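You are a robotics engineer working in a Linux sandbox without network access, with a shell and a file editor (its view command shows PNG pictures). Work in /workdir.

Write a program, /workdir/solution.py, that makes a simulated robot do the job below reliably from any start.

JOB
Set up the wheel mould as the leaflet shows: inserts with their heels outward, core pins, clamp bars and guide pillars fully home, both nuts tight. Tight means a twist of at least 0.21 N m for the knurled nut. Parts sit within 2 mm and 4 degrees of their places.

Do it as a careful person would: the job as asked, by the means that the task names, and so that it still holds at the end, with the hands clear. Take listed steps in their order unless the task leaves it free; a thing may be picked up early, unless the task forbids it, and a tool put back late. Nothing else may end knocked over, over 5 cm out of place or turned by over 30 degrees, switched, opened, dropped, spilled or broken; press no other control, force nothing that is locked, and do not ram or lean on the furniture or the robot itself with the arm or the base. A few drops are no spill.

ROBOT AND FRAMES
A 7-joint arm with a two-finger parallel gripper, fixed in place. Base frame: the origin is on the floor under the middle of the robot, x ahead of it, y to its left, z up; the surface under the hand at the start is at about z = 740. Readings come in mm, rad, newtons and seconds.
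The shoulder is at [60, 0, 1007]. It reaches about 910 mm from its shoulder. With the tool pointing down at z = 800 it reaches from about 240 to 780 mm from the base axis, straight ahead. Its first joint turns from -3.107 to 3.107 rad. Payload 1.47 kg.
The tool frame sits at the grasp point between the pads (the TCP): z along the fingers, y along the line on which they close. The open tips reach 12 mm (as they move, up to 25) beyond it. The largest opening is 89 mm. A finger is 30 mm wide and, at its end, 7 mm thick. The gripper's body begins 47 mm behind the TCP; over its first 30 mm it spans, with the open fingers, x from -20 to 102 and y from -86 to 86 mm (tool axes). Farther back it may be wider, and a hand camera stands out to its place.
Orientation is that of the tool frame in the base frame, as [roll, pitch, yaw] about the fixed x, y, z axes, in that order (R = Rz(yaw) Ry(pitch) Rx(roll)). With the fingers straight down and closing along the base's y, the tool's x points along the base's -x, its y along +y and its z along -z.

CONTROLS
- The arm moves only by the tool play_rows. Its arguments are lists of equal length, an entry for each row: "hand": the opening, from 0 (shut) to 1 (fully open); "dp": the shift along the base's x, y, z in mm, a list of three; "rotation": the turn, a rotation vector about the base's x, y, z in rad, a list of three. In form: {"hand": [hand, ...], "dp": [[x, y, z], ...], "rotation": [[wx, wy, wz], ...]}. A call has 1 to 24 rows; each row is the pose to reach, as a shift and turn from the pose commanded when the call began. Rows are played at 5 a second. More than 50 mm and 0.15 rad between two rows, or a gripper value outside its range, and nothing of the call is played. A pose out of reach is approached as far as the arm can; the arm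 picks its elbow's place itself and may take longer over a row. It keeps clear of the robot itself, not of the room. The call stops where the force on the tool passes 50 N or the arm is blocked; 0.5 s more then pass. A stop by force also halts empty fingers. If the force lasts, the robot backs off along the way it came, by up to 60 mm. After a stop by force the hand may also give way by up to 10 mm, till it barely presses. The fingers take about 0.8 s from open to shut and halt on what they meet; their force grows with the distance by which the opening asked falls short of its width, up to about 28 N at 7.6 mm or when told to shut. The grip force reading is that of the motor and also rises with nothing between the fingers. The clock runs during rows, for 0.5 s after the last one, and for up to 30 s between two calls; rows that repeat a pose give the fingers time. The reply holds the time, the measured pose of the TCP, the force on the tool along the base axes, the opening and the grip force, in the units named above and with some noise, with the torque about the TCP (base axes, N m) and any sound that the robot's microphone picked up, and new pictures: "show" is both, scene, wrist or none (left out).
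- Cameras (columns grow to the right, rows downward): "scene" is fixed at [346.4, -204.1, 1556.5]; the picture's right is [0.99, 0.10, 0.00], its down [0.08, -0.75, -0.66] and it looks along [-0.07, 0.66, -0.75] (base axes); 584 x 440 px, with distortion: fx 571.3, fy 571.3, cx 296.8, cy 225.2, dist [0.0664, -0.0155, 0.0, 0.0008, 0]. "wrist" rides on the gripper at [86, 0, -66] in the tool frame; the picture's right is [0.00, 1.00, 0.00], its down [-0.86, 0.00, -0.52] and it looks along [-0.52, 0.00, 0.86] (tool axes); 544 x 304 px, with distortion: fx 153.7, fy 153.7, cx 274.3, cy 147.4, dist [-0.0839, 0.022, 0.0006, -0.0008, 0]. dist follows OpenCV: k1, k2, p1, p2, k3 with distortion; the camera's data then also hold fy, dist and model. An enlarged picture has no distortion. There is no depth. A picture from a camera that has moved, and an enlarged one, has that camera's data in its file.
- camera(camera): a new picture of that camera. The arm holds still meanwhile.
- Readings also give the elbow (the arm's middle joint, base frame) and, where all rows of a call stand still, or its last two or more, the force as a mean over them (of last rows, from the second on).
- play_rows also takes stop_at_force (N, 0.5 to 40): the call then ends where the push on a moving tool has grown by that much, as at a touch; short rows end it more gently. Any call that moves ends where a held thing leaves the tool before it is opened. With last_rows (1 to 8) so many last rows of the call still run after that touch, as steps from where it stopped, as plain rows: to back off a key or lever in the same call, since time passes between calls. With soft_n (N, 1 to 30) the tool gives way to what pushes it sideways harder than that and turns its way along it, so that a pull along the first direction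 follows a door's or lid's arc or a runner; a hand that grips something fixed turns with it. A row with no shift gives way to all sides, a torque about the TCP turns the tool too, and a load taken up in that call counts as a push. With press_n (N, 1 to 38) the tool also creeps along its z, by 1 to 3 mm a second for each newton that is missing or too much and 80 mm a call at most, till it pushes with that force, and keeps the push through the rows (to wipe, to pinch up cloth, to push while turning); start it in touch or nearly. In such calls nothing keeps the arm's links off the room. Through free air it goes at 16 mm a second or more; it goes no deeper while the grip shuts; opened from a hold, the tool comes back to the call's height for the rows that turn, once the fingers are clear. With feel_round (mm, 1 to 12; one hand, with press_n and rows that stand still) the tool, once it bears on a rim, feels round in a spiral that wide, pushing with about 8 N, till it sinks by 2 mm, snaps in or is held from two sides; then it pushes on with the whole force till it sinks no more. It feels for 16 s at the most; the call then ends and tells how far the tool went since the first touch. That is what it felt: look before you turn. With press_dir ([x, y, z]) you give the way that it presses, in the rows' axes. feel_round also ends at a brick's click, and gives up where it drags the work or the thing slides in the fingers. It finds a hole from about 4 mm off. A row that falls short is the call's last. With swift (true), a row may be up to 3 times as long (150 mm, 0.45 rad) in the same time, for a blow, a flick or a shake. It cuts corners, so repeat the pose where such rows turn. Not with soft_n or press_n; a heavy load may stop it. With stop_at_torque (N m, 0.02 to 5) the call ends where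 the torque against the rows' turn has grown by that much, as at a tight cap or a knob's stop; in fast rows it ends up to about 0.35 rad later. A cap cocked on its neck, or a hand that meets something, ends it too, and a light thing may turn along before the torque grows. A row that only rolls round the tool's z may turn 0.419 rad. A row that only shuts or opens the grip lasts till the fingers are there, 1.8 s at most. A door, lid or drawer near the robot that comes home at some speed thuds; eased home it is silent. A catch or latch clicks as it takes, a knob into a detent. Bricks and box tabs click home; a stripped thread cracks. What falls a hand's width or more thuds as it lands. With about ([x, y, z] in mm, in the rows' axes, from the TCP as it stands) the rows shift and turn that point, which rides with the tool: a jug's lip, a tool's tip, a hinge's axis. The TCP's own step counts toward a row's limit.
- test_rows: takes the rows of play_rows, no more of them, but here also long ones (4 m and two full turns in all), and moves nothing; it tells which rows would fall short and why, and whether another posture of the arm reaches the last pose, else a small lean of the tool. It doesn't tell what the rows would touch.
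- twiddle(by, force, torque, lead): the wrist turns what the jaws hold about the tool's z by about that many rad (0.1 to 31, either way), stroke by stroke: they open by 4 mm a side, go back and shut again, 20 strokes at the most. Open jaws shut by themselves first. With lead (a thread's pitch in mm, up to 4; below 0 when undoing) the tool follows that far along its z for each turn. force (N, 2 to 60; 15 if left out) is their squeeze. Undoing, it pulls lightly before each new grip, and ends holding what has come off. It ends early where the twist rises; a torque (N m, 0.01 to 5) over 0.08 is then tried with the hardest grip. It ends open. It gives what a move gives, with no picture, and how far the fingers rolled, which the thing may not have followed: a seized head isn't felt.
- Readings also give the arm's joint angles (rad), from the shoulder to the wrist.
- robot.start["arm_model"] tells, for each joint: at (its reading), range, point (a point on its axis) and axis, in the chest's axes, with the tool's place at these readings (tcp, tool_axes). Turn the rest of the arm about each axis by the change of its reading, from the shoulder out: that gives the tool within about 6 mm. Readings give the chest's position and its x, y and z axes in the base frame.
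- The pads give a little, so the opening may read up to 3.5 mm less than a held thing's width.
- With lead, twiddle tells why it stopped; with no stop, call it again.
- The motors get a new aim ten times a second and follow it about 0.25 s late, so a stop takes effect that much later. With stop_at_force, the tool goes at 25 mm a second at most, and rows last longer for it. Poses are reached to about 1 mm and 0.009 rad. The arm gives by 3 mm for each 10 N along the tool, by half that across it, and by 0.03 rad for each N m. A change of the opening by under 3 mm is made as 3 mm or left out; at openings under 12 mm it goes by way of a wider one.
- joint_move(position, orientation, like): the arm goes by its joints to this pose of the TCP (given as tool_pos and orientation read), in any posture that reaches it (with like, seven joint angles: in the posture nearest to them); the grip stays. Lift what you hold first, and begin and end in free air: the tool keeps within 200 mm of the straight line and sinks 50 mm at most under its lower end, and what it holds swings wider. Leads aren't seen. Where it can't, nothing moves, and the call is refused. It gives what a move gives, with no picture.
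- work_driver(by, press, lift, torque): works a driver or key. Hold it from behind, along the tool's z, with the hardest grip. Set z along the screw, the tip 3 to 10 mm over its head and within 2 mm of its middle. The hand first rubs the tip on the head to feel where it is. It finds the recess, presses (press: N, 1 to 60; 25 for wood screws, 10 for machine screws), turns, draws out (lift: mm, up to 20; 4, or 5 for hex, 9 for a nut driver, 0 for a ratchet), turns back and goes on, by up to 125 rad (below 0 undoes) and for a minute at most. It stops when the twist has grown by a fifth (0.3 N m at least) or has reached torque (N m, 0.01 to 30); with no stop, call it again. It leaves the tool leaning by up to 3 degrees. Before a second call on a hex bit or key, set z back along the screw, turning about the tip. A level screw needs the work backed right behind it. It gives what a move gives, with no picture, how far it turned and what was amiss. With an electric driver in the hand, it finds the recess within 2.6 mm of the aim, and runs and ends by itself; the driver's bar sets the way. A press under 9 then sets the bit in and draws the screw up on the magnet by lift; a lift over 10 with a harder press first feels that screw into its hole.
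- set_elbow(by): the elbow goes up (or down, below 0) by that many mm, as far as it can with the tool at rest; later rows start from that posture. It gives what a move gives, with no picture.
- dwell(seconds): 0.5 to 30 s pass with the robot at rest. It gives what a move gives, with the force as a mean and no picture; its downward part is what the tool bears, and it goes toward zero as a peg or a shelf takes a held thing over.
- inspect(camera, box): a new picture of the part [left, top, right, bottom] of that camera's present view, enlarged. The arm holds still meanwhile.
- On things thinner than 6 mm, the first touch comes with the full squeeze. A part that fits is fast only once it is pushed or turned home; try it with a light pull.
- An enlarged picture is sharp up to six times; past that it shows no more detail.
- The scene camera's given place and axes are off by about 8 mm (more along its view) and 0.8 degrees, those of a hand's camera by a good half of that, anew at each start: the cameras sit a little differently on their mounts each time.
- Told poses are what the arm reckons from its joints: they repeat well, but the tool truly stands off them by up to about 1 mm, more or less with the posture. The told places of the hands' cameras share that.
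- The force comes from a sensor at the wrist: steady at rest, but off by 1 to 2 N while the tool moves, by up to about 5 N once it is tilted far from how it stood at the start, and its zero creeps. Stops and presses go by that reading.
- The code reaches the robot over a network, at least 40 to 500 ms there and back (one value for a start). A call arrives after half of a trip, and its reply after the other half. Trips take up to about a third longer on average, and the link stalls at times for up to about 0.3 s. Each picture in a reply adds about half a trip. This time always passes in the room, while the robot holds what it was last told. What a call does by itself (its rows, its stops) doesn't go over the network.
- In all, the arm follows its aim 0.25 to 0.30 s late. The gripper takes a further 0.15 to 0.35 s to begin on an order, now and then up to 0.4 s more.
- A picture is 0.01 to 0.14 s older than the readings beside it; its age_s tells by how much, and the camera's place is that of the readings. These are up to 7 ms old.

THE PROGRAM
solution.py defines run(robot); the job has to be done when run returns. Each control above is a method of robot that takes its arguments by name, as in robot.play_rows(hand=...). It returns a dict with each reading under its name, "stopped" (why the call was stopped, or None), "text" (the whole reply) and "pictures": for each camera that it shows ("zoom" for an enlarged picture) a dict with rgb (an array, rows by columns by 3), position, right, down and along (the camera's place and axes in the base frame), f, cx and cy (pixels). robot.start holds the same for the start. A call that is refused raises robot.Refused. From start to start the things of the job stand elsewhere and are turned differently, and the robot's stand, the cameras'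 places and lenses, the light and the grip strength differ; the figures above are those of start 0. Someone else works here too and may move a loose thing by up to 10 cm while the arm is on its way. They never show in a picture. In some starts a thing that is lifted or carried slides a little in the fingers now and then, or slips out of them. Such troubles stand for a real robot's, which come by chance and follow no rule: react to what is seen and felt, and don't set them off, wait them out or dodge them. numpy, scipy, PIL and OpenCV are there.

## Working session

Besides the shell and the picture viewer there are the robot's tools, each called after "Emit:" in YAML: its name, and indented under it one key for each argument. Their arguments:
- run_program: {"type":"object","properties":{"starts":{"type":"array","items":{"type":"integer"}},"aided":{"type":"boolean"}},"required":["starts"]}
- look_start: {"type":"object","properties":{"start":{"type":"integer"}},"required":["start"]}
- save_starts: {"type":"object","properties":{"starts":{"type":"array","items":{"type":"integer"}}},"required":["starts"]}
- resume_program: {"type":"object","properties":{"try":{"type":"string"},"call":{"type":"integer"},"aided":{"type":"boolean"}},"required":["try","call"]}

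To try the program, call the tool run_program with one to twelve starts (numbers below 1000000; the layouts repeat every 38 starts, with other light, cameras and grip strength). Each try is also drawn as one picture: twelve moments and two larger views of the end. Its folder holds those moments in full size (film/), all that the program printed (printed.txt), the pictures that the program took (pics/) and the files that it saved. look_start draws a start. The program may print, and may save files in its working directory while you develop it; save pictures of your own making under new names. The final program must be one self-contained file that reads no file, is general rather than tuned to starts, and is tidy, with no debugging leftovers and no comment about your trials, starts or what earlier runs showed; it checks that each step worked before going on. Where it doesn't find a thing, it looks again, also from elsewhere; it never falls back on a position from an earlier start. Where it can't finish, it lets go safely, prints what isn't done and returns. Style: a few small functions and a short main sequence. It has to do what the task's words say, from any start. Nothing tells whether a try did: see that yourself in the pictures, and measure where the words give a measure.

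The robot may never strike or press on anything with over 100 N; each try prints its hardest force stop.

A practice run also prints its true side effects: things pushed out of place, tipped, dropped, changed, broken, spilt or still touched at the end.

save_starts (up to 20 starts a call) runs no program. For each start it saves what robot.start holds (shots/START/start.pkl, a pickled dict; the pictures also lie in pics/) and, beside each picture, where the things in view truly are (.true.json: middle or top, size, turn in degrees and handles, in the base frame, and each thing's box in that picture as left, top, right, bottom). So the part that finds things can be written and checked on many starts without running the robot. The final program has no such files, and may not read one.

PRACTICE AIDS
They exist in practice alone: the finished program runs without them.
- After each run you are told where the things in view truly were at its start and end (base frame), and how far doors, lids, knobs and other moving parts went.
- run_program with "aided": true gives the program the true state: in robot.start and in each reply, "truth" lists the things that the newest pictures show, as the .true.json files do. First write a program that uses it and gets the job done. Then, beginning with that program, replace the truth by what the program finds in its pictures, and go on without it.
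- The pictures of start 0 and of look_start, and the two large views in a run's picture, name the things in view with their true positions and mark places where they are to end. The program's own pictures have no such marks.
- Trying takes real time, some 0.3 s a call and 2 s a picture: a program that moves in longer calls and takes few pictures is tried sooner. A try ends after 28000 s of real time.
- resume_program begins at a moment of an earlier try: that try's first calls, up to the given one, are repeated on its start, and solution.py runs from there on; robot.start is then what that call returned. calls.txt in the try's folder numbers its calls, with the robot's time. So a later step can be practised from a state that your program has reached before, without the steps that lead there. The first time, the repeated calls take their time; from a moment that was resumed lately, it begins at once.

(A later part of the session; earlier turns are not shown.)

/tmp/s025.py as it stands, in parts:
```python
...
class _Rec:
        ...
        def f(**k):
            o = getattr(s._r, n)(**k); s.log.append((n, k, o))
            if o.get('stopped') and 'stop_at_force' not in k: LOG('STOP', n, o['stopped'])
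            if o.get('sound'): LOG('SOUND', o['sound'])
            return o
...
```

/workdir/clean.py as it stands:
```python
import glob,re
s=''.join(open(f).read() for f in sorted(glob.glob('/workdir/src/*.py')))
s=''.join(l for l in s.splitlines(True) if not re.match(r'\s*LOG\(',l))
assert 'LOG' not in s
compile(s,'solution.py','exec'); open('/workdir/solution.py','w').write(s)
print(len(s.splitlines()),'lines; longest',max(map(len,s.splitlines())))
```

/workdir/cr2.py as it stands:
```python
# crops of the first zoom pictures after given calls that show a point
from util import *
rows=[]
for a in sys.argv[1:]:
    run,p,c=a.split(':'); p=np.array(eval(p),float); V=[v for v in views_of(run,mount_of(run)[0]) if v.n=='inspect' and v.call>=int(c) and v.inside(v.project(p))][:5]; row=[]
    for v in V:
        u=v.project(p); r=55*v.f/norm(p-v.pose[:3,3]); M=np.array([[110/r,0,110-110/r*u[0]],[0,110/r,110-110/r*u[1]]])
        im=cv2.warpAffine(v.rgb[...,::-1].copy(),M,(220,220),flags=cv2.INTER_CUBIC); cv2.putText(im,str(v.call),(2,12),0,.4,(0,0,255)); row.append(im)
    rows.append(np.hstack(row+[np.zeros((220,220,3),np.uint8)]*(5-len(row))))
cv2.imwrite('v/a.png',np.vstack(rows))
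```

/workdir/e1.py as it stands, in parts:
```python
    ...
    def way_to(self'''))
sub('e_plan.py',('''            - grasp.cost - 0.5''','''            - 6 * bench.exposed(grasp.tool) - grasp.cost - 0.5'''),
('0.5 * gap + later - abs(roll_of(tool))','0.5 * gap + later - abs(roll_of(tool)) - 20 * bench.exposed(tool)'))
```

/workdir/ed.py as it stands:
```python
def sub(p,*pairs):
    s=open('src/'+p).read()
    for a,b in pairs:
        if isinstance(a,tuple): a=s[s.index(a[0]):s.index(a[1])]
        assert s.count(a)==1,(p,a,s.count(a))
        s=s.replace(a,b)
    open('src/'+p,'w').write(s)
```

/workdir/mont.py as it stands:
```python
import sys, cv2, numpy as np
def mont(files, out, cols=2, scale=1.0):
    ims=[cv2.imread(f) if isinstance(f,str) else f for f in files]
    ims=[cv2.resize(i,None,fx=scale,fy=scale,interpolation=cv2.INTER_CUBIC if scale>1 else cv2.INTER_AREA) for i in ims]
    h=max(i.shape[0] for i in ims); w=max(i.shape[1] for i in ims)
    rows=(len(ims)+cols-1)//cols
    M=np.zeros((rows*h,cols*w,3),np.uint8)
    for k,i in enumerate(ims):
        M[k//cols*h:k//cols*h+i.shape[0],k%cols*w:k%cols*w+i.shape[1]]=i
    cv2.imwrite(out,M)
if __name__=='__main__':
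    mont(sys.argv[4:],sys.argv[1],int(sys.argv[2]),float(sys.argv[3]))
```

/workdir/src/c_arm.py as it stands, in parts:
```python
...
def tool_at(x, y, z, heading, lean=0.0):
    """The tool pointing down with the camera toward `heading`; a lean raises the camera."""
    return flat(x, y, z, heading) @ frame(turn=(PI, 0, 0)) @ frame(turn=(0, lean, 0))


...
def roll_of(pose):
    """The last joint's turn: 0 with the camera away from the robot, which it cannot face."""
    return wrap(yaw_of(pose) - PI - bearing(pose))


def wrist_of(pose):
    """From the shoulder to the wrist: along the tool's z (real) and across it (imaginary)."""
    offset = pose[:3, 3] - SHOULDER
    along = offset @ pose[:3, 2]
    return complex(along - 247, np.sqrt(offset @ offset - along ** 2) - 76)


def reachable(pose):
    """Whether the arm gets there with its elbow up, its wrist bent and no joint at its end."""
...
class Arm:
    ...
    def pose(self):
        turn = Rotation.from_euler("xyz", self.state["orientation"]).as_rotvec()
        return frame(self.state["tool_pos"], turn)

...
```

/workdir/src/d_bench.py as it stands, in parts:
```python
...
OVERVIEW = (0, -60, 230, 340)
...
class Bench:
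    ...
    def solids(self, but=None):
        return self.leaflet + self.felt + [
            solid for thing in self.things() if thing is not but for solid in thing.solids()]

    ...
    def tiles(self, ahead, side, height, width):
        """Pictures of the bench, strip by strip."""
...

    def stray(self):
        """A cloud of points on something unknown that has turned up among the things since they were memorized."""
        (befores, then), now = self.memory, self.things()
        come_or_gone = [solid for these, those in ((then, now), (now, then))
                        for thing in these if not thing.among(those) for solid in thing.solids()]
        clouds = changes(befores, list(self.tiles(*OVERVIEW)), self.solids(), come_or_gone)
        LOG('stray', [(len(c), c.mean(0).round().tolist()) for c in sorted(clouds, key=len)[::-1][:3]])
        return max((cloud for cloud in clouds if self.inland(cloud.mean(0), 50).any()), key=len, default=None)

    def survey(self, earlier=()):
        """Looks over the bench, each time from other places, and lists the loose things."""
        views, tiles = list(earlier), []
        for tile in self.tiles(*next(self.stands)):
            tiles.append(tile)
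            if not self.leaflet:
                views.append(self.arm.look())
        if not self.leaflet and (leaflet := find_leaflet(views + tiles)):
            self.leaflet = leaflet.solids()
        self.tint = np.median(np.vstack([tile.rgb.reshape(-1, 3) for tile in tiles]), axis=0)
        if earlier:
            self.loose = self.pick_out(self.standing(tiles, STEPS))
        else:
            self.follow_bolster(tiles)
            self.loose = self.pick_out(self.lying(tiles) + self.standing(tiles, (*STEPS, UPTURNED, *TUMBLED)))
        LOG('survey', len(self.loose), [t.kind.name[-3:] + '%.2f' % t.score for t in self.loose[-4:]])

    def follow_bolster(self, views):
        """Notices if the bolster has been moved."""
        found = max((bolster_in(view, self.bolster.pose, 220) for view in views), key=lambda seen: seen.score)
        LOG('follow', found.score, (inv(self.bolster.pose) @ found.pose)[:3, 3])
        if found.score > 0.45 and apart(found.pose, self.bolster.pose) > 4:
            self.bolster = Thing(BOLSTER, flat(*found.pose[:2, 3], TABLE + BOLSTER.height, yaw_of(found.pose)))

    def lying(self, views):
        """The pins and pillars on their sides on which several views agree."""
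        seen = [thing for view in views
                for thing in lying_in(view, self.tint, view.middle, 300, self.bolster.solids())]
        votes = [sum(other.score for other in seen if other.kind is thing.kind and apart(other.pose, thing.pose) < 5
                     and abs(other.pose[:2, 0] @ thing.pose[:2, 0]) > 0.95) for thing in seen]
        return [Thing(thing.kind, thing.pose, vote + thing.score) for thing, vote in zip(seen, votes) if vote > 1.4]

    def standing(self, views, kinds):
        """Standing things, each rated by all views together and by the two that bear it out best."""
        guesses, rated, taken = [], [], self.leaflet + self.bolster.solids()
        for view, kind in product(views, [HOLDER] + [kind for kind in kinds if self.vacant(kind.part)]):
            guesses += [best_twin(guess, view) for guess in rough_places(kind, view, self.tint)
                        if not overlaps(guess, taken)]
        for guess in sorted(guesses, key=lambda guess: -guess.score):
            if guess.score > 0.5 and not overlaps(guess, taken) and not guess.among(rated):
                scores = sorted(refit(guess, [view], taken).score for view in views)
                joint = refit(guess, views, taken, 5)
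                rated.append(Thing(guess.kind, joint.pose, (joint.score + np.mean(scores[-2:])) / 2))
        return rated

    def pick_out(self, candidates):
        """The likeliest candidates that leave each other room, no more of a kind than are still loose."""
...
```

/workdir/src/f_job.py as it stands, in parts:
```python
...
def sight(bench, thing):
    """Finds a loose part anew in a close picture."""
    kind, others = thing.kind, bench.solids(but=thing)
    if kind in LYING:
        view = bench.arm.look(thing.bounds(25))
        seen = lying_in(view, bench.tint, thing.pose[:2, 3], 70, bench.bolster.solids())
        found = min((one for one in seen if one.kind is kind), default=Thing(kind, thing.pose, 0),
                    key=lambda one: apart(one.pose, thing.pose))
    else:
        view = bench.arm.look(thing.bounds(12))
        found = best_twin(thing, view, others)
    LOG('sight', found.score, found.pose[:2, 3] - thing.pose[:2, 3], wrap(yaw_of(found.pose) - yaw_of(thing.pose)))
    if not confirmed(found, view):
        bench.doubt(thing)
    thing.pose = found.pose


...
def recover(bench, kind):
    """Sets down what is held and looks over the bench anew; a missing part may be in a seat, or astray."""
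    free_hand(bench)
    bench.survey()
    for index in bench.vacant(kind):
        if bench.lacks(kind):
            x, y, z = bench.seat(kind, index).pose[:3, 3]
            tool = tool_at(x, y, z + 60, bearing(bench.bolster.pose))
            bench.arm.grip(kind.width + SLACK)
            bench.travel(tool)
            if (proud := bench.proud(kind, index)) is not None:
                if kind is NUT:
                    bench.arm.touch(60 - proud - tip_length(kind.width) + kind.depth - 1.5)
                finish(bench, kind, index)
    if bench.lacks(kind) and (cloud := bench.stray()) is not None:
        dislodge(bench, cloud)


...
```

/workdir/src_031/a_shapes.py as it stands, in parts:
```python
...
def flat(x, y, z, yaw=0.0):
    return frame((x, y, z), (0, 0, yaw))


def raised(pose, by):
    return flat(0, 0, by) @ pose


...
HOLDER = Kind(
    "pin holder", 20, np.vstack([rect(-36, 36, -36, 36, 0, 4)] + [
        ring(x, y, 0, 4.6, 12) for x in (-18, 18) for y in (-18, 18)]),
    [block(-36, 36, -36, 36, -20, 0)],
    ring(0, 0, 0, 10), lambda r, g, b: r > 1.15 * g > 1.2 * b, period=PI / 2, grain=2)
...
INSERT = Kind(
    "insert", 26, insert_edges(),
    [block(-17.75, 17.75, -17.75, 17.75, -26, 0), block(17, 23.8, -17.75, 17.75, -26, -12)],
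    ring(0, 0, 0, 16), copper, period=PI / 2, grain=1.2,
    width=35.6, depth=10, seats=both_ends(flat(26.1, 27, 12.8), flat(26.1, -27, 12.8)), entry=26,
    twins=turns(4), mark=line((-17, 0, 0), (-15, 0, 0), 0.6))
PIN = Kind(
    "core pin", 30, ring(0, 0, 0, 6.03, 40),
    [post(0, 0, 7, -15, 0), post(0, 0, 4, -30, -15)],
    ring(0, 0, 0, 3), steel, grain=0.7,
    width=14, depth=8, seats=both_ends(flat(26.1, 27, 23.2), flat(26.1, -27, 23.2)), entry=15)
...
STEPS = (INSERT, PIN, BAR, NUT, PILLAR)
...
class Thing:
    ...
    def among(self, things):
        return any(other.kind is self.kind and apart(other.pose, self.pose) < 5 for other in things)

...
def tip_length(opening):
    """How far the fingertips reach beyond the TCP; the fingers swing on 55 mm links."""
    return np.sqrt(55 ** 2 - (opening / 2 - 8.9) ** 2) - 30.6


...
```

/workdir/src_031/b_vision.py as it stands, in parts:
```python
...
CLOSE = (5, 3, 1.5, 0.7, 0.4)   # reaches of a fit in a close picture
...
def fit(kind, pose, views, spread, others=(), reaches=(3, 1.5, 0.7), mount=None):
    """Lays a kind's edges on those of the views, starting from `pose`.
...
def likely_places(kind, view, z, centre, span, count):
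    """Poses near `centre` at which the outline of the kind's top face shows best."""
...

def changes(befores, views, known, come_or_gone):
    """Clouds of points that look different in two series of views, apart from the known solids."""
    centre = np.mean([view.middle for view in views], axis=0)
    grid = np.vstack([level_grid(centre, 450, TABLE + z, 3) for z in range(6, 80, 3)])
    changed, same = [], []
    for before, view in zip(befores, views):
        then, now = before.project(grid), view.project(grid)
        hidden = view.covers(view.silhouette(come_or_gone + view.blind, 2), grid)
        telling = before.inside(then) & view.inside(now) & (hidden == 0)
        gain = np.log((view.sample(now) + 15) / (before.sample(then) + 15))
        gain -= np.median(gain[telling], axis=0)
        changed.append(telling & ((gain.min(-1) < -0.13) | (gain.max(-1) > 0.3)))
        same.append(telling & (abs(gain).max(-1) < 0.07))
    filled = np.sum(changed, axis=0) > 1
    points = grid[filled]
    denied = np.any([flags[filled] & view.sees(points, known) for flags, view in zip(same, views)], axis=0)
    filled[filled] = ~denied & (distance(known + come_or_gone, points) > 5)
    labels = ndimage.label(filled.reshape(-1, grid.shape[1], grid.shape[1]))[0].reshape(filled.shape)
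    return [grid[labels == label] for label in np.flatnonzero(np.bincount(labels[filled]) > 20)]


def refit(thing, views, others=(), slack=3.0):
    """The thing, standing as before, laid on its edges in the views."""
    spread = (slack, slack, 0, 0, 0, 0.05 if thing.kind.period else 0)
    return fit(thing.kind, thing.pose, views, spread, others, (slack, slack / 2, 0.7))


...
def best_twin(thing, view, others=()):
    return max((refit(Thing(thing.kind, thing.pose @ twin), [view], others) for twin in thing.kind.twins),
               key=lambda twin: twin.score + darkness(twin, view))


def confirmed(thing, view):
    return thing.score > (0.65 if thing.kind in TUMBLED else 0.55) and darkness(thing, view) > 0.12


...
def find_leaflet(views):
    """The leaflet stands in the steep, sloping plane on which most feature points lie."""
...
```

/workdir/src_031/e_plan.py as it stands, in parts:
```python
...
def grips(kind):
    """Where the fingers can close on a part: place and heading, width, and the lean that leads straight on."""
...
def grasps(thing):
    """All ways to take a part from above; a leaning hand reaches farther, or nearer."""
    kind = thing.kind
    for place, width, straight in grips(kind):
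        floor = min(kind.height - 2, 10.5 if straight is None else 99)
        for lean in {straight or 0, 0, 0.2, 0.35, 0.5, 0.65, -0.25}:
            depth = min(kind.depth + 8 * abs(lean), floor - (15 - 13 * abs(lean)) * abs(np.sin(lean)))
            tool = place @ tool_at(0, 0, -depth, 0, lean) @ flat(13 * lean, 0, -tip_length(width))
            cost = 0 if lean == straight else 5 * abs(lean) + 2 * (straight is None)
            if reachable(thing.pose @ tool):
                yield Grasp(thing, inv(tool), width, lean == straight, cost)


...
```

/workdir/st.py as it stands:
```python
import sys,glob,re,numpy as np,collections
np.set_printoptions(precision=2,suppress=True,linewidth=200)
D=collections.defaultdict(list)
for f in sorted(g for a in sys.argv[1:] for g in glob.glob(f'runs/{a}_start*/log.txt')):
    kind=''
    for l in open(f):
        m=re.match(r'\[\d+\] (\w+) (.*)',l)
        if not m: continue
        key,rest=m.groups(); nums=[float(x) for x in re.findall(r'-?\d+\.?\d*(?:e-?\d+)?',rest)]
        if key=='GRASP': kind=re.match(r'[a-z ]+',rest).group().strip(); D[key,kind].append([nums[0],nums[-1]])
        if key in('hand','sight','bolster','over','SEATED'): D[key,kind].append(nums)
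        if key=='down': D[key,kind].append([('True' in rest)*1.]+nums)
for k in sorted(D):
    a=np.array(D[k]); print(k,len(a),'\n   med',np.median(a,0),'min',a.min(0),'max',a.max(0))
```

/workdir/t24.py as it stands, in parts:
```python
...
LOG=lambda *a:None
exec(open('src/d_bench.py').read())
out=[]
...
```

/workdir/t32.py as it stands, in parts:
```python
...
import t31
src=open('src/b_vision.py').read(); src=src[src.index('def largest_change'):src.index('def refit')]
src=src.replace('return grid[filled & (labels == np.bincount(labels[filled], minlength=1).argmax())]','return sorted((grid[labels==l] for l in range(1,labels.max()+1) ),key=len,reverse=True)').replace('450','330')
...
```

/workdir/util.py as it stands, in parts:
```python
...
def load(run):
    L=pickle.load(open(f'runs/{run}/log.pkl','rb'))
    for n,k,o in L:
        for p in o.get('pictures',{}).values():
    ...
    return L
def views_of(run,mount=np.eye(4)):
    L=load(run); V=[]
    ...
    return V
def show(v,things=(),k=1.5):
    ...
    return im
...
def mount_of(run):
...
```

View /workdir/v/a.png

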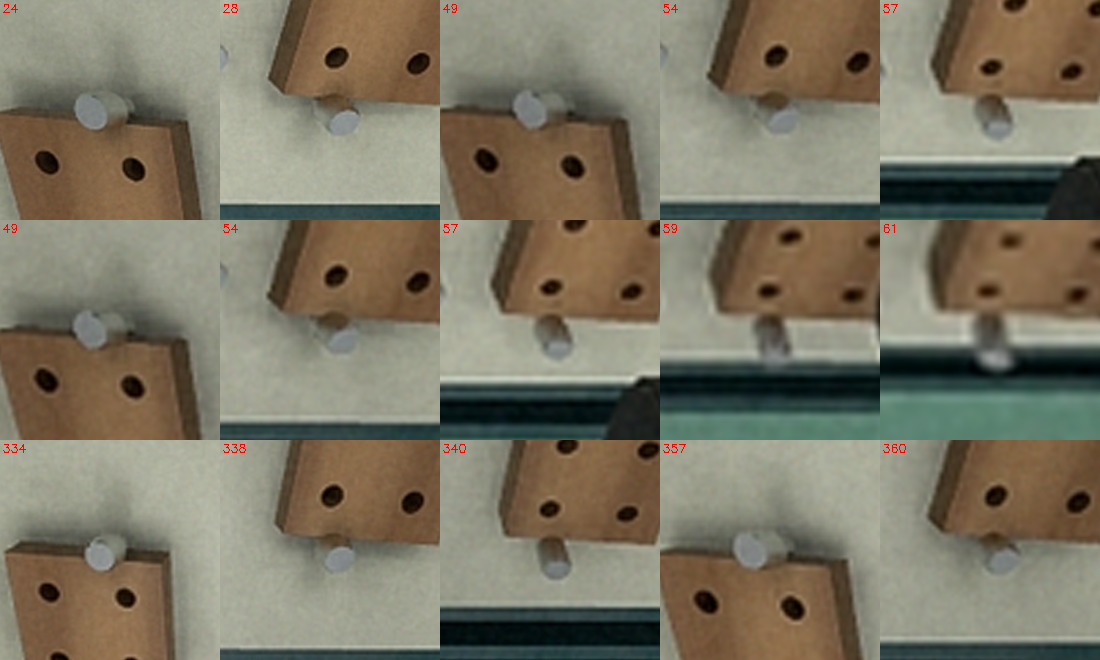

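```bash
cd /workdir && export OMP_NUM_THREADS=1; cat > t34.py <<'E'
from util import *
run='031_start34'; m,b=mount_of(run); V=[v for v in views_of(run,m) if v.n=='inspect']; D={v.call:v for v in V}
ims=[]
for c in (278,322,369,417):
    v=D[c]
    for z in (770,775):
        G=likely_places(PIN,v,z,(535,404),25,3)
        R=[refit(g,[v]) for g in G[:1]]
        print(c,z,[(r.pose[:3,3].round(1),round(r.score,2)) for r in R],end=' | ')
    print(); ims.append(show(v,R,0.9))
cv2.imwrite('v/a.png',np.vstack([np.hstack(ims[:2]),np.hstack(ims[2:])]))
for c in (38,297,344,389):
    T=[v for v in V if v.call<=c][-(13 if c==38 else 8):]
    for x,y in ((535,404),(475,380)):
        g=max((r for v in T for r in [refit(k,[v]) for k in likely_places(PIN,v,770,(x,y),12,1)]),key=lambda r:r.score)
        j=refit(g,T,(),5); f=fit(PIN,g.pose,T,(5,5,5,0,0,0),reaches=(5,2.5,0.7))
        print(c,'guess',g.pose[:3,3].round(1),round(g.score,2),'joint',j.pose[:3,3].round(1),round(j.score,2),'free',f.pose[:3,3].round(1),round(f.score,2))
for x,y,yaw in((296,785,21),):
    t=Thing(INSERT,flat(x,y,766,np.radians(yaw))@flat(-3,0,0))
    for place,w,s in grips(INSERT):
        for lean in (0,.2,.35,.5,.65,.8):
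            tool=t.pose@place@tool_at(0,0,-12,0,lean)@flat(13*lean,0,-tip_length(w)); W=wrist_of(tool); print((lean,round(abs(W)),reachable(tool),round(roll_of(tool),1)),end='')
        print()
E
python3 t34.py
```

```text
278 770 [(array([533.6, 401.8, 770. ]), np.float64(0.95))] | 278 775 [(array([535.3, 403.5, 775. ]), np.float64(0.98))] | 
322 770 [(array([533.6, 401.8, 770. ]), np.float64(0.9))] | 322 775 [(array([535.4, 403.5, 775. ]), np.float64(0.95))] | 
369 770 [(array([533.8, 401.9, 770. ]), np.float64(0.95))] | 369 775 [(array([535.5, 403.6, 775. ]), np.float64(0.98))] | 
417 770 [(array([533.6, 401.7, 770. ]), np.float64(0.9))] | 417 775 [(array([535.3, 403.4, 775. ]), np.float64(0.98))] | 
38 guess [537.1 405.8 770. ] 0.98 joint [537.2 405.7 770. ] 0.74 free [536.5 404.6 772.2] 0.87
38 guess [475.2 379.9 770. ] 1.0 joint [475.  379.9 770. ] 0.94 free [475.3 380.3 769. ] 0.96
297 guess [538.4 406.5 770. ] 0.98 joint [538.5 406.4 770. ] 0.86 free [537.5 405.6 771.5] 0.89Traceback (most recent call last):
  File "/workdir/t34.py", line 15, in <module>
    g=max((r for v in T for r in [refit(k,[v]) for k in likely_places(PIN,v,770,(x,y),12,1)]),key=lambda r:r.score)
ValueError: max() iterable argument is empty
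```

View /workdir/v/a.png

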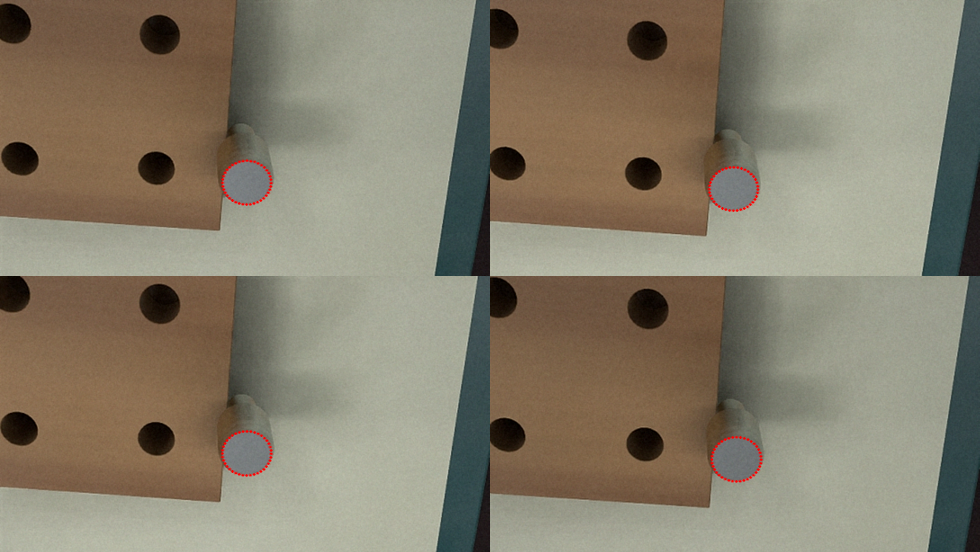

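```bash
cd /workdir && export OMP_NUM_THREADS=1; cat > t34.py <<'E'
from util import *
run='031_start34'; m,b=mount_of(run); V=[v for v in views_of(run,m) if v.n=='inspect']; D={v.call:v for v in V}
for c,s in ((278,38),(322,297),(369,344),(417,389),(466,440),(515,490)):
    v=D[c]; T=[w for w in V if w.call<=s][-8:]
    g=max((r for w in T for r in [refit(k,[w]) for k in likely_places(PIN,w,770,(535,404),12,1)]),key=lambda r:r.score); j=refit(g,T,(),5)
    o=[]
    for up in (0,5):
        f=fit(PIN,raised(j.pose,up),[v]+T,(5,5,5,0,0,0),reaches=(7,)+CLOSE); r=refit(f,[v]); o+=[f.pose[:3,3].round(1),round(f.score,2),round(r.score,2)]
    print(c,j.pose[:2,3].round(1),*o)
for x,y,yaw in((296,785,21),):
    t=Thing(INSERT,flat(x,y,766,np.radians(yaw))@flat(-3,0,0))
    for place,w,s in grips(INSERT):
        for lean in (.35,.5,.65,.8,.95):
            tool=t.pose@place@tool_at(0,0,-12,0,lean)@flat(13*lean,0,-tip_length(w)); W=wrist_of(tool); print((lean,round(abs(W)),bool(reachable(tool)),round(float(roll_of(tool)),1)),end='')
        print()
E
python3 t34.py; python3 cr2.py 031_start36:296,785,760:18
```

```text
278 [537.2 405.7] [535.3 403.5 774.8] 0.9 0.98 [535.3 403.5 774.9] 0.9 0.98
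322 [538.5 406.4] [538.  405.9 770.9] 0.64 0.25 [535.4 403.5 774.9] 0.78 0.95
369 [536.8 404.5] [535.2 403.4 774.2] 0.88 0.98 [535.3 403.4 774.3] 0.87 0.95
417 [537.3 405.4] [535.3 403.4 774.8] 0.82 0.95 [535.3 403.4 774.8] 0.82 0.98
466 [538.6 406.3] [538.7 407.1 769.3] 0.6 0.35 [535.4 403.4 774.9] 0.75 0.92
515 [536.7 404.5] [535.1 403.3 774.3] 0.83 0.98 [535.1 403.4 774.4] 0.81 0.98
(0.35, 692, False, -0.9)(0.5, 676, False, -0.9)(0.65, 662, False, -0.9)(0.8, 651, False, -0.9)(0.95, 644, False, -0.9)
(0.35, 676, False, 0.7)(0.5, 653, False, 0.7)(0.65, 634, False, 0.7)(0.8, 619, True, 0.7)(0.95, 609, True, 0.7)
(0.35, 801, False, 2.2)(0.5, 827, False, 2.2)(0.65, 854, False, 2.2)(0.8, 879, False, 2.2)(0.95, 904, False, 2.2)
(0.35, 817, False, -2.5)(0.5, 850, False, -2.5)(0.65, 882, False, -2.5)(0.8, 913, False, -2.5)(0.95, 943, False, -2.5)
```

View /workdir/runs/031_start36/film.png

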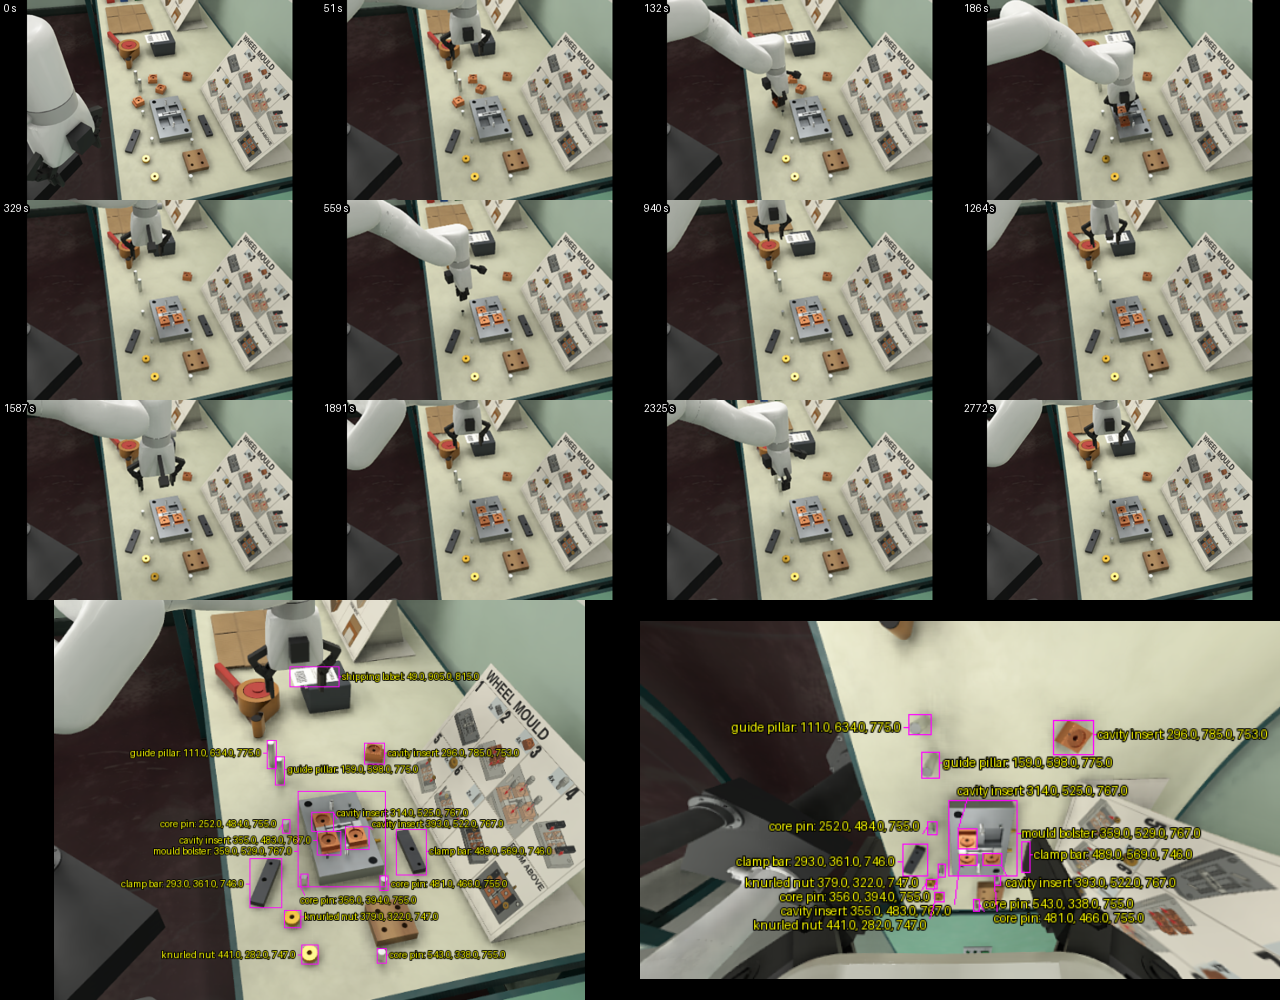

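```bash
cd /workdir && python3 - <<'E'
from ed import sub
sub('e_plan.py',('0.5, 0.65, -0.25}','0.5, 0.65, 0.8, 0.92, -0.25}'))
sub('f_job.py',
('''        found = best_twin(thing, view, others)
''','''        found = best_twin(thing, view, others)
        if not confirmed(found, view) and thing.among(bench.doubted):
            perched = fit(kind, raised(thing.pose, 5), [view, *bench.views], (5, 5, 5, 0, 0, 0), others, (7, *CLOSE))
            found = best_twin(perched, view, others)
'''),
('''    """Finds a loose part anew in a close picture."""''','''    """Finds a loose part anew in a close picture; one that only the survey shows may rest on another thing."""'''),
('bench.stray())','bench.stray(kind))'))
sub('d_bench.py',
('''        views, tiles = list(earlier), []
        for tile in self.tiles(*next(self.stands)):
            tiles.append(tile)
''','''        views, self.views = list(earlier), []
        for tile in self.tiles(*next(self.stands)):
            self.views.append(tile)
'''),
('find_leaflet(views + tiles)','find_leaflet(views + self.views)'),
('for tile in tiles]), axis=0)','for tile in self.views]), axis=0)'),
('self.standing(tiles, STEPS)','self.standing(STEPS)'),
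('''            self.follow_bolster(tiles)
            self.loose = self.pick_out(self.lying(tiles) + self.standing(tiles, (*STEPS''','''            self.follow_bolster()
            self.loose = self.pick_out(self.lying() + self.standing((*STEPS'''),
('def follow_bolster(self, views)','def follow_bolster(self)'),
('220) for view in views)','220) for view in self.views)'),
('def lying(self, views)','def lying(self)'),
('seen = [thing for view in views\n','seen = [thing for view in self.views\n'),
('def standing(self, views, kinds)','def standing(self, kinds)'),
('product(views, [HOLDER]','product(self.views, [HOLDER]'),
('taken).score for view in views)','taken).score for view in self.views)'),
('refit(guess, views, taken, 5)','refit(guess, self.views, taken, 5)'),
('''    def stray(self):
        """A cloud of points on something unknown that has turned up among the things since they were memorized."""
''','''    def stray(self, kind):
        """A cloud of points on what may be a part, which has turned up among the things since they were memorized."""
'''),
('''        clouds = changes(befores, list(self.tiles(*OVERVIEW)), self.solids(), come_or_gone)
''','''        volume = sum(8 * half.prod() for _, half, _ in kind.solids)
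        clouds = changes(befores, list(self.tiles(*OVERVIEW)), self.solids(), come_or_gone, volume / 4)
'''))
sub('b_vision.py',
('def changes(befores, views, known, come_or_gone):','def changes(befores, views, known, come_or_gone, least_volume):'),
('np.bincount(labels[filled]) > 20)','np.bincount(labels[filled]) * 3 ** 3 > least_volume)'))
E
sh b.sh;  awk 'length>120 && !/LOG/' src/*.py
```

```text
1540 solution.py
```

Emit:
run_program:
  starts: [34,36,72,74]

```text
start 34: the program ran to its end; ended at 1627 s after 807 calls; force stops 0; side effects: none; picture: runs/032_start34/film.png
truly, at the start (base frame, mm): cavity insert middle [363.0, 622.0, 753.0], turned -17.0 degrees; core pin middle [277.0, 375.0, 755.0], turned 43.0 degrees; cavity insert middle [26.0, 688.0, 753.0], turned -156.0 degrees; core pin middle [535.0, 404.0, 760.0], turned 76.0 degrees; cavity insert middle [80.0, 462.0, 753.0], turned -60.0 degrees; core pin middle [475.0, 380.0, 755.0], turned 89.0 degrees; cavity insert middle [111.0, 634.0, 753.0], turned -111.0 degrees; core pin middle [225.0, 342.0, 755.0], turned 86.0 degrees; clamp bar middle [229.0, 727.0, 746.0], turned 51.0 degrees; guide pillar middle [37.0, 550.0, 775.0], turned -23.0 degrees; clamp bar middle [390.0, 325.0, 746.0], turned 18.0 degrees; guide pillar middle [148.0, 692.0, 775.0], turned -76.0 degrees; knurled nut middle [164.0, 496.0, 747.0], turned 139.0 degrees; knurled nut middle [413.0, 438.0, 747.0], turned -88.0 degrees; core pin holder middle [518.0, 444.0, 750.0], turned -49.0 degrees; mould bolster middle [288.0, 529.0, 767.0], turned -45.0 degrees
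truly, at the end (base frame, mm): cavity insert middle [243.0, 525.0, 767.0], turned 135.0 degrees; core pin middle [245.0, 523.0, 775.0], turned -1.0 degrees; cavity insert middle [281.0, 563.0, 767.0], turned 135.0 degrees; core pin middle [283.0, 486.0, 775.0], turned 153.0 degrees; cavity insert middle [322.0, 522.0, 767.0], turned -45.0 degrees; core pin middle [320.0, 524.0, 775.0], turned 165.0 degrees; cavity insert middle [285.0, 484.0, 767.0], turned -45.0 degrees; core pin middle [283.0, 561.0, 775.0], turned 41.0 degrees; clamp bar middle [242.0, 564.0, 774.0], turned 135.0 degrees; guide pillar middle [374.0, 494.0, 779.0], turned -113.0 degrees; clamp bar middle [323.0, 483.0, 774.0], turned -45.0 degrees; guide pillar middle [191.0, 552.0, 779.0], turned -31.0 degrees; knurled nut middle [325.0, 481.0, 787.0], turned 169.0 degrees; knurled nut middle [240.0, 566.0, 787.0], turned -37.0 degrees; mould bolster middle [288.0, 529.0, 767.0], turned -45.0 degrees; core pin holder middle [518.0, 444.0, 750.0], turned -49.0 degrees
The wheel mould is set up.
real 1070 calls 808

start 36: the program ran to its end; ended at 1193 s after 592 calls; force stops 0; side effects: none; picture: runs/032_start36/film.png
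truly, at the start (base frame, mm): cavity insert middle [168.0, 684.0, 753.0], turned -146.0 degrees; core pin middle [252.0, 484.0, 755.0], turned -76.0 degrees; cavity insert middle [236.0, 649.0, 753.0], turned 98.0 degrees; core pin middle [543.0, 338.0, 755.0], turned -150.0 degrees; cavity insert middle [296.0, 785.0, 753.0], turned 21.0 degrees; core pin middle [481.0, 466.0, 755.0], turned 177.0 degrees; cavity insert middle [197.0, 528.0, 753.0], turned -116.0 degrees; core pin middle [356.0, 394.0, 755.0], turned -52.0 degrees; clamp bar middle [489.0, 569.0, 746.0], turned 45.0 degrees; guide pillar middle [159.0, 598.0, 775.0], turned -41.0 degrees; clamp bar middle [293.0, 361.0, 746.0], turned -162.0 degrees; guide pillar middle [111.0, 634.0, 775.0], turned -58.0 degrees; knurled nut middle [441.0, 282.0, 747.0], turned 62.0 degrees; knurled nut middle [379.0, 322.0, 747.0], turned 87.0 degrees
truly, at the end (base frame, mm): cavity insert middle [393.0, 522.0, 767.0], turned -45.0 degrees; core pin middle [391.0, 525.0, 775.0], turned -149.0 degrees; cavity insert middle [314.0, 525.0, 767.0], turned 135.0 degrees; core pin middle [353.0, 486.0, 775.0], turned -165.0 degrees; cavity insert middle [352.0, 563.0, 767.0], turned 135.0 degrees; core pin middle [354.0, 561.0, 775.0], turned 71.0 degrees; cavity insert middle [355.0, 484.0, 767.0], turned -45.0 degrees; core pin middle [316.0, 523.0, 775.0], turned -97.0 degrees; clamp bar middle [393.0, 483.0, 774.0], turned -45.0 degrees; guide pillar middle [445.0, 495.0, 779.0], turned -115.0 degrees; clamp bar middle [313.0, 564.0, 774.0], turned 135.0 degrees; guide pillar middle [262.0, 552.0, 779.0], turned -133.0 degrees; knurled nut middle [311.0, 566.0, 787.0], turned 26.0 degrees; knurled nut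 middle [396.0, 481.0, 787.0], turned 17.0 degrees; mould bolster middle [359.0, 529.0, 767.0], turned -45.0 degrees; core pin holder middle [527.0, 407.0, 750.0], turned -45.0 degrees
The wheel mould is set up.
real 775 calls 593

start 72: the program ran to its end; ended at 1416 s after 641 calls; force stops 0; side effects: none; picture: runs/032_start72/film.png
truly, at the start (base frame, mm): cavity insert middle [362.0, 622.0, 753.0], turned -17.0 degrees; core pin middle [276.0, 375.0, 755.0], turned 43.0 degrees; cavity insert middle [26.0, 688.0, 753.0], turned -156.0 degrees; core pin middle [535.0, 404.0, 760.0], turned 76.0 degrees; cavity insert middle [79.0, 462.0, 753.0], turned -59.0 degrees; core pin middle [475.0, 380.0, 755.0], turned 89.0 degrees; cavity insert middle [111.0, 634.0, 753.0], turned -111.0 degrees; core pin middle [225.0, 342.0, 755.0], turned 86.0 degrees; clamp bar middle [228.0, 727.0, 746.0], turned 51.0 degrees; guide pillar middle [36.0, 550.0, 775.0], turned -23.0 degrees; clamp bar middle [390.0, 325.0, 746.0], turned 18.0 degrees; guide pillar middle [148.0, 692.0, 775.0], turned -76.0 degrees; knurled nut middle [164.0, 496.0, 747.0], turned 139.0 degrees; knurled nut middle [412.0, 438.0, 747.0], turned -88.0 degrees; mould bolster middle [288.0, 529.0, 767.0], turned -45.0 degrees
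truly, at the end (base frame, mm): cavity insert middle [243.0, 525.0, 767.0], turned 135.0 degrees; core pin middle [245.0, 523.0, 775.0], turned -1.0 degrees; cavity insert middle [281.0, 563.0, 767.0], turned 135.0 degrees; core pin middle [282.0, 486.0, 775.0], turned 151.0 degrees; cavity insert middle [322.0, 522.0, 767.0], turned -45.0 degrees; core pin middle [320.0, 524.0, 775.0], turned 165.0 degrees; cavity insert middle [284.0, 484.0, 767.0], turned -45.0 degrees; core pin middle [283.0, 561.0, 775.0], turned 41.0 degrees; clamp bar middle [242.0, 564.0, 774.0], turned 135.0 degrees; guide pillar middle [192.0, 552.0, 779.0], turned 22.0 degrees; clamp bar middle [323.0, 483.0, 774.0], turned -45.0 degrees; guide pillar middle [374.0, 495.0, 779.0], turned -61.0 degrees; knurled nut middle [325.0, 481.0, 787.0], turned 161.0 degrees; knurled nut middle [240.0, 566.0, 787.0], turned -36.0 degrees; mould bolster middle [288.0, 529.0, 767.0], turned -45.0 degrees; core pin holder middle [518.0, 444.0, 750.0], turned -49.0 degrees
The wheel mould is set up.
real 920 calls 642

start 74: the program ran to its end; ended at 1245 s after 601 calls; force stops 0; side effects: none; picture: runs/032_start74/film.png
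truly, at the start (base frame, mm): cavity insert middle [168.0, 684.0, 753.0], turned -146.0 degrees; core pin middle [252.0, 484.0, 755.0], turned -76.0 degrees; cavity insert middle [236.0, 649.0, 753.0], turned 98.0 degrees; core pin middle [543.0, 338.0, 755.0], turned -150.0 degrees; cavity insert middle [296.0, 785.0, 753.0], turned 21.0 degrees; core pin middle [481.0, 466.0, 755.0], turned 177.0 degrees; cavity insert middle [197.0, 528.0, 753.0], turned -116.0 degrees; core pin middle [356.0, 394.0, 755.0], turned -52.0 degrees; clamp bar middle [489.0, 569.0, 746.0], turned 45.0 degrees; guide pillar middle [159.0, 598.0, 775.0], turned -41.0 degrees; clamp bar middle [293.0, 361.0, 746.0], turned -162.0 degrees; guide pillar middle [111.0, 634.0, 775.0], turned -58.0 degrees; knurled nut middle [441.0, 282.0, 747.0], turned 62.0 degrees; knurled nut middle [379.0, 322.0, 747.0], turned 87.0 degrees; red tape gun middle [-90.0, 808.0, 769.0], turned -25.0 degrees
truly, at the end (base frame, mm): cavity insert middle [393.0, 522.0, 767.0], turned -45.0 degrees; core pin middle [391.0, 524.0, 775.0], turned -150.0 degrees; cavity insert middle [314.0, 525.0, 767.0], turned 135.0 degrees; core pin middle [352.0, 487.0, 775.0], turned -164.0 degrees; cavity insert middle [352.0, 563.0, 767.0], turned 135.0 degrees; core pin middle [354.0, 561.0, 775.0], turned 72.0 degrees; cavity insert middle [355.0, 484.0, 767.0], turned -45.0 degrees; core pin middle [316.0, 523.0, 775.0], turned -97.0 degrees; clamp bar middle [394.0, 483.0, 774.0], turned -45.0 degrees; guide pillar middle [444.0, 495.0, 779.0], turned -116.0 degrees; clamp bar middle [313.0, 563.0, 774.0], turned 135.0 degrees; guide pillar middle [262.0, 552.0, 779.0], turned -133.0 degrees; knurled nut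 middle [311.0, 566.0, 787.0], turned 131.0 degrees; knurled nut middle [396.0, 481.0, 787.0], turned 16.0 degrees; mould bolster middle [359.0, 529.0, 767.0], turned -45.0 degrees; core pin holder middle [527.0, 407.0, 750.0], turned -45.0 degrees
The wheel mould is set up.
real 806 calls 602
```

```bash
cd /workdir; for d in runs/032_start* runs/031_start3[0-3] runs/031_start3[57]; do echo == $d; grep -E "TROUBLE|stray|straddle|STOP|SOUND" $d/log.txt | grep -v -E "twiddle|it sank" | cut -c1-135 | head -14; done; grep -E -A8 "GRASP insert .* 0\.(8|92) " runs/032_start36/log.txt | cut -c1-150;  grep -E -A9 "GRASP core pin .*\[535" runs/032_start72/log.txt | cut -c1-150; python3 st.py 031 032 | grep -A1 -E "GRASP|sight|SEATED|bolster" | grep -v '^--' | paste - - | sed 's/  */ /g' | cut -c1-175
```

```text
== runs/032_start34
[159] STOP play_rows stopped in row 3: the held thing left the tool; the commanded pose is now the measured one
[159] TROUBLE the arm was stopped in row 3: the held thing left the tool 0.0
[323] TROUBLE the core pin is not where it was 20.5
[367] stray [(55, [-104.0, 222.0, 774.0])]
[633] STOP play_rows stopped in row 5: the held thing left the tool; the commanded pose is now the measured one
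[633] TROUBLE the arm was stopped in row 5: the held thing left the tool 0.0
[679] stray [(1126, [-2.0, 556.0, 759.0])]
[684] straddle [  3.84 557.12 766.68] 46.85 766.8 16.1
== runs/032_start36
== runs/032_start72
[94] TROUBLE the insert is not where it was 42.8
[307] TROUBLE the core pin is not where it was 20.4
[349] stray []
== runs/032_start74
[299] TROUBLE the knurled nut is not where it was 20.7
== runs/031_start30
[169] TROUBLE the fingers missed the insert 42.5
== runs/031_start31
[104] STOP play_rows stopped in row 6: the held thing left the tool; the commanded pose is now the measured one
[104] TROUBLE the arm was stopped in row 6: the held thing left the tool 0.0
== runs/031_start32
[466] STOP play_rows stopped in row 9: the held thing left the tool; the commanded pose is now the measured one
[466] TROUBLE the arm was stopped in row 9: the held thing left the tool 0.0
== runs/031_start33
[289] TROUBLE the core pin is not where it was 20.3
[339] stray []
== runs/031_start35
== runs/031_start37
[589] TROUBLE the guide pillar is not where it was 23.1
[154] GRASP insert 3.67 False [293.44 786.44] 0.66 0.8 19.54
[158] sight 0.76 [0.16 0.05] -0.0
[161] aside [184.09 -55.78] 1.37 0.8
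[165] hand insert 0.99 [ 2.04  0.25 -1.11] [-0.28 -0.26 -0.1 ] 35.9
[167] set True 0.95
[173] sight 0.91 [-0.48 -1.73] -0.0
[174] GRASP insert 17.89 True [442.92 352.1 ] -0.22 0.0 22.34
[178] sight 0.93 [ 0.24 -0.26] -0.0
[184] hand insert 0.96 [ 0.95  0.44 -0.59] [ 0.71 -0.24 -0.02] 35.9
[354] GRASP core pin 14.66 True [535.45 402.9 ] 0.08 0.0 6.7
[358] sight 0.93 [-0.46 -0.26] 0.0
[364] hand core pin 0.93 [0.41 0.41 0.13] [3.7  0.51 0.01] 14.1
[365] bolster 0.87 [-0.13  0.49]
[368] hand core pin 0.97 [-0.49  0.2  -0.17] [ 0.13 -0.27 -0.02] 14.1
[369] bolster 0.86 [0.17 0.29]
[373] over [ 0.41 -0.62  0.17] [ 0.02 -0.24  0.11]
[374] down False [-0.35  0.08 -0.08]
[377] SEATED core pin 2 1.0 [-0.32  0.16  0.09] 1.0
[387] elbow -0.68
('GRASP', 'clamp bar') 25 	 med [17.45 36.18] min [4.67 8.43] max [ 17.94 107.14]
('GRASP', 'core pin') 43 	 med [17.95 19.21] min [10.34 2.39] max [18. 59.94]
('GRASP', 'fallen guide pillar') 3 	 med [17.64 42.61] min [10. 24.48] max [17.97 59.71]
('GRASP', 'guide pillar') 21 	 med [17.96 75.47] min [17.94 21.39] max [ 18. 1000.]
('GRASP', 'insert') 60 	 med [17.57 23.61] min [3.67 1.69] max [17.97 83.29]
('GRASP', 'knurled nut') 21 	 med [17.96 19.72] min [17.4 10.53] max [ 18. 119.34]
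('SEATED', 'clamp bar') 20 	 med [ 0.5 0.8 0.47 0. -0.18 1. ] min [ 0. 0.68 -0.33 -0.74 -0.65 1. ] max [1. 0.89 0.94 0.53 1.85 1. ]
('SEATED', 'core pin') 111 	 med [2. 0.38 0.08 0.12 0.6 1. ] min [ 0. 0.15 -0.84 -0.66 -1.31 1. ] max [ 3. 1. 1.33 1.25 16.64 1. ]
('SEATED', 'guide pillar') 28 	 med [0.5 0.94 0.1 0. 0.06 1. ] min [ 0. 0. -0.48 -0.24 -0.85 1. ] max [ 1. 1. 0.87 0.57 18. 1. ]
('SEATED', 'insert') 103 	 med [3. 0.5 0.22 0.01 1.58 0.01] min [ 0. 0.28 -0.82 -2.18 -0.91 0. ] max [ 3. 0.97 1.05 2.43 19.67 0.78]
('SEATED', 'knurled nut') 20 	 med [0.5 0.93 0.4 0.26 0. 1. ] min [ 0. 0.8 -0.73 -1.02 -0.7 1. ] max [1. 1. 1.33 0.74 1.5 1. ]
('bolster', 'clamp bar') 40 	 med [ 0.72 -0.12 -0.07] min [ 0.6 -0.69 -0.97] max [0.82 0.82 1.58]
('bolster', 'core pin') 86 	 med [ 0.84 0.04 -0.05] min [ 0.65 -1.12 -0.95] max [0.96 0.71 0.73]
('bolster', 'guide pillar') 40 	 med [ 0.89 0.06 -0.07] min [ 0.65 -1.04 -1.3 ] max [0.98 0.84 1.3 ]
('bolster', 'insert') 94 	 med [0.76 0.02 0.04] min [ 0.56 -0.72 -0.94] max [0.86 0.87 0.69]
('bolster', 'knurled nut') 40 	 med [ 0.78 0.06 -0.03] min [ 0.63 -0.55 -1.23] max [0.94 1.06 0.75]
('sight', '') 12 	 med [ 0.84 0.1 -0.12 0. ] min [ 0.79 -0.47 -0.66 -0. ] max [0.98 0.46 0.2 0.01]
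('sight', 'clamp bar') 50 	 med [ 0.91 0.08 -0.18 0. ] min [ 0.73 -0.95 -0.79 0. ] max [0.99 1.04 0.97 0. ]
('sight', 'core pin') 104 	 med [ 0.95 -0.09 -0.21 0. ] min [ 0.17 -1.8 -1.85 -0.01] max [ 1. 0.84 1.82 -0. ]
('sight', 'fallen guide pillar') 3 	 med [ 0.9 -0.04 0.39 0. ] min [ 0.88 -0.6 -2.09 -0.01] max [0.93 0.67 0.43 0. ]
('sight', 'guide pillar') 33 	 med [ 0.93 0. -0.02 0. ] min [ 0. -0.73 -1.89 0. ] max [1. 1.84 0.37 3.13]
('sight', 'insert') 119 	 med [ 0.92 -0.06 -0.13 0. ] min [ 0. -0.73 -1.73 -0.01] max [1. 0.96 1.99 0.01]
('sight', 'knurled nut') 42 	 med [ 0.92 -0.07 -0.21 0. ] min [ 0.6 -0.51 -0.81 0. ] max [1. 0.75 0.39 0. ]
```

```bash
cd /workdir && grep -B3 -A8 "TROUBLE the core" runs/031_start33/log.txt | cut -c1-130; grep -B4 -A3 "TROUBLE the fing" runs/031_start30/log.txt | cut -c1-130; cp -r src src_032; python3 clean.py; python3 -m pyflakes solution.py 2>&1 | head; grep -n -i -E "start [0-9]|trial|earlier run|debug|open\(" solution.py
```

```text
[283] down False [ 0.26 -0.55  0.63]
[286] SEATED core pin 3 1.0 [ 0.43 -0.11 -0.16] 1.0
[289] sight 0.55 [-0.88 -0.18] 0.0
[289] TROUBLE the core pin is not where it was 20.3
[297] elbow -0.63
[299] elbow -0.63
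[301] elbow -0.46
[305] elbow -0.52
[312] follow 0.92 [ 0.39  1.31 -0.69]
[312] survey 8 ['bar0.79', 'lar0.78', 'nut0.75', 'pin0.81']
[315] SEATED core pin 0 0.33 [0.04 0.15 0.57] 1.0
[315] SEATED core pin 0 0.3 [-0.35 -0.36  6.01] 1.0
[156] SEATED insert 2 0.94 [ 0.38 -0.01 -0.15] 0.73
[160] sight 0.79 [0.2  0.13] 0.0
[161] GRASP insert 5.45 False [103.63 805.51] 0.11 0.5 33.54
[165] sight 0.91 [0.2  0.12] -0.0
[169] TROUBLE the fingers missed the insert 42.5
[182] elbow -0.44
[186] elbow -0.2
[193] follow 0.9 [-0.19 -0.14 -0.47]
1493 lines; longest 119
python3.13: No module named pyflakes
```

```bash
cd /workdir && export OMP_NUM_THREADS=1; grep -A14 "TROUBLE the fing" runs/031_start30/log.txt | grep -E "GRASP|sight|hand|set" | cut -c1-130; grep -A70 "TROUBLE the core" runs/031_start33/log.txt | grep -E "GRASP|sight|hand" | head -5| cut -c1-130; cat > t35.py <<'E'
from util import *
L=load('031_start30')
for i in range(165,171):
    n,k,o=L[i]
    if 'tool_pos' in o: print(i,n,np.array(o['tool_pos']),o['opening'],o['contact_force'],o['stopped'])
a=list(L[165][2]['pictures'].values())[0]['rgb']
L=load('031_start33'); b=list(L[289][2]['pictures'].values())[0]['rgb']
cv2.imwrite('v/a.png',np.hstack([a,b])[...,::-1])
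E
python3 t35.py
```

```text
[198] sight 0.91 [-0.09  0.08] 0.0
[199] GRASP insert 6.97 False [ 29.63 749.42] -0.06 0.2 37.09
[203] sight 0.9 [ 0.57 -0.48] -0.0
[210] hand insert 0.84 [ 0.15  0.02 -0.37] [-0.01  0.42  0.12] 36.0
[212] set True 0.09
[218] sight 0.85 [-0.54  0.81] -0.01
[219] GRASP insert 17.23 True [ 76.76 579.91] -1.55 0.0 19.01
[223] sight 0.89 [-0.19  0.24] 0.0
[229] hand insert 0.86 [0.52 0.57 0.06] [ 0.1   0.11 -0.18] 36.0
[342] sight 0.88 [-0.7  -0.58] 0.0
[343] GRASP core pin 17.99 True [468.76 422.72] -0.02 0.0 10.3
[347] sight 0.68 [-0.4  -0.04] 0.0
[353] hand core pin 0.97 [-0.47  0.31 -0.34] [ 0.26  0.06 -0.  ] 13.9
[357] hand core pin 0.97 [ 0.26 -0.27  0.15] [ 0.22  0.03 -0.  ] 13.9
166 play_rows [104.7 800.4 804.2] 42.7 [0.4, -0.1, -0.3] None
167 play_rows [104.1 799.8 783.9] 42.7 [0.6, -0.3, -0.1] None
168 play_rows [104.1 799.8 784. ] 0.0 [0.5, -0.3, -0.2] None
169 play_rows [104.1 799.8 783.9] 42.5 [0.6, -0.3, -0.2] None
170 play_rows [103.8 799.5 900.1] 42.5 [0.4, -0.2, -0.2] None
```

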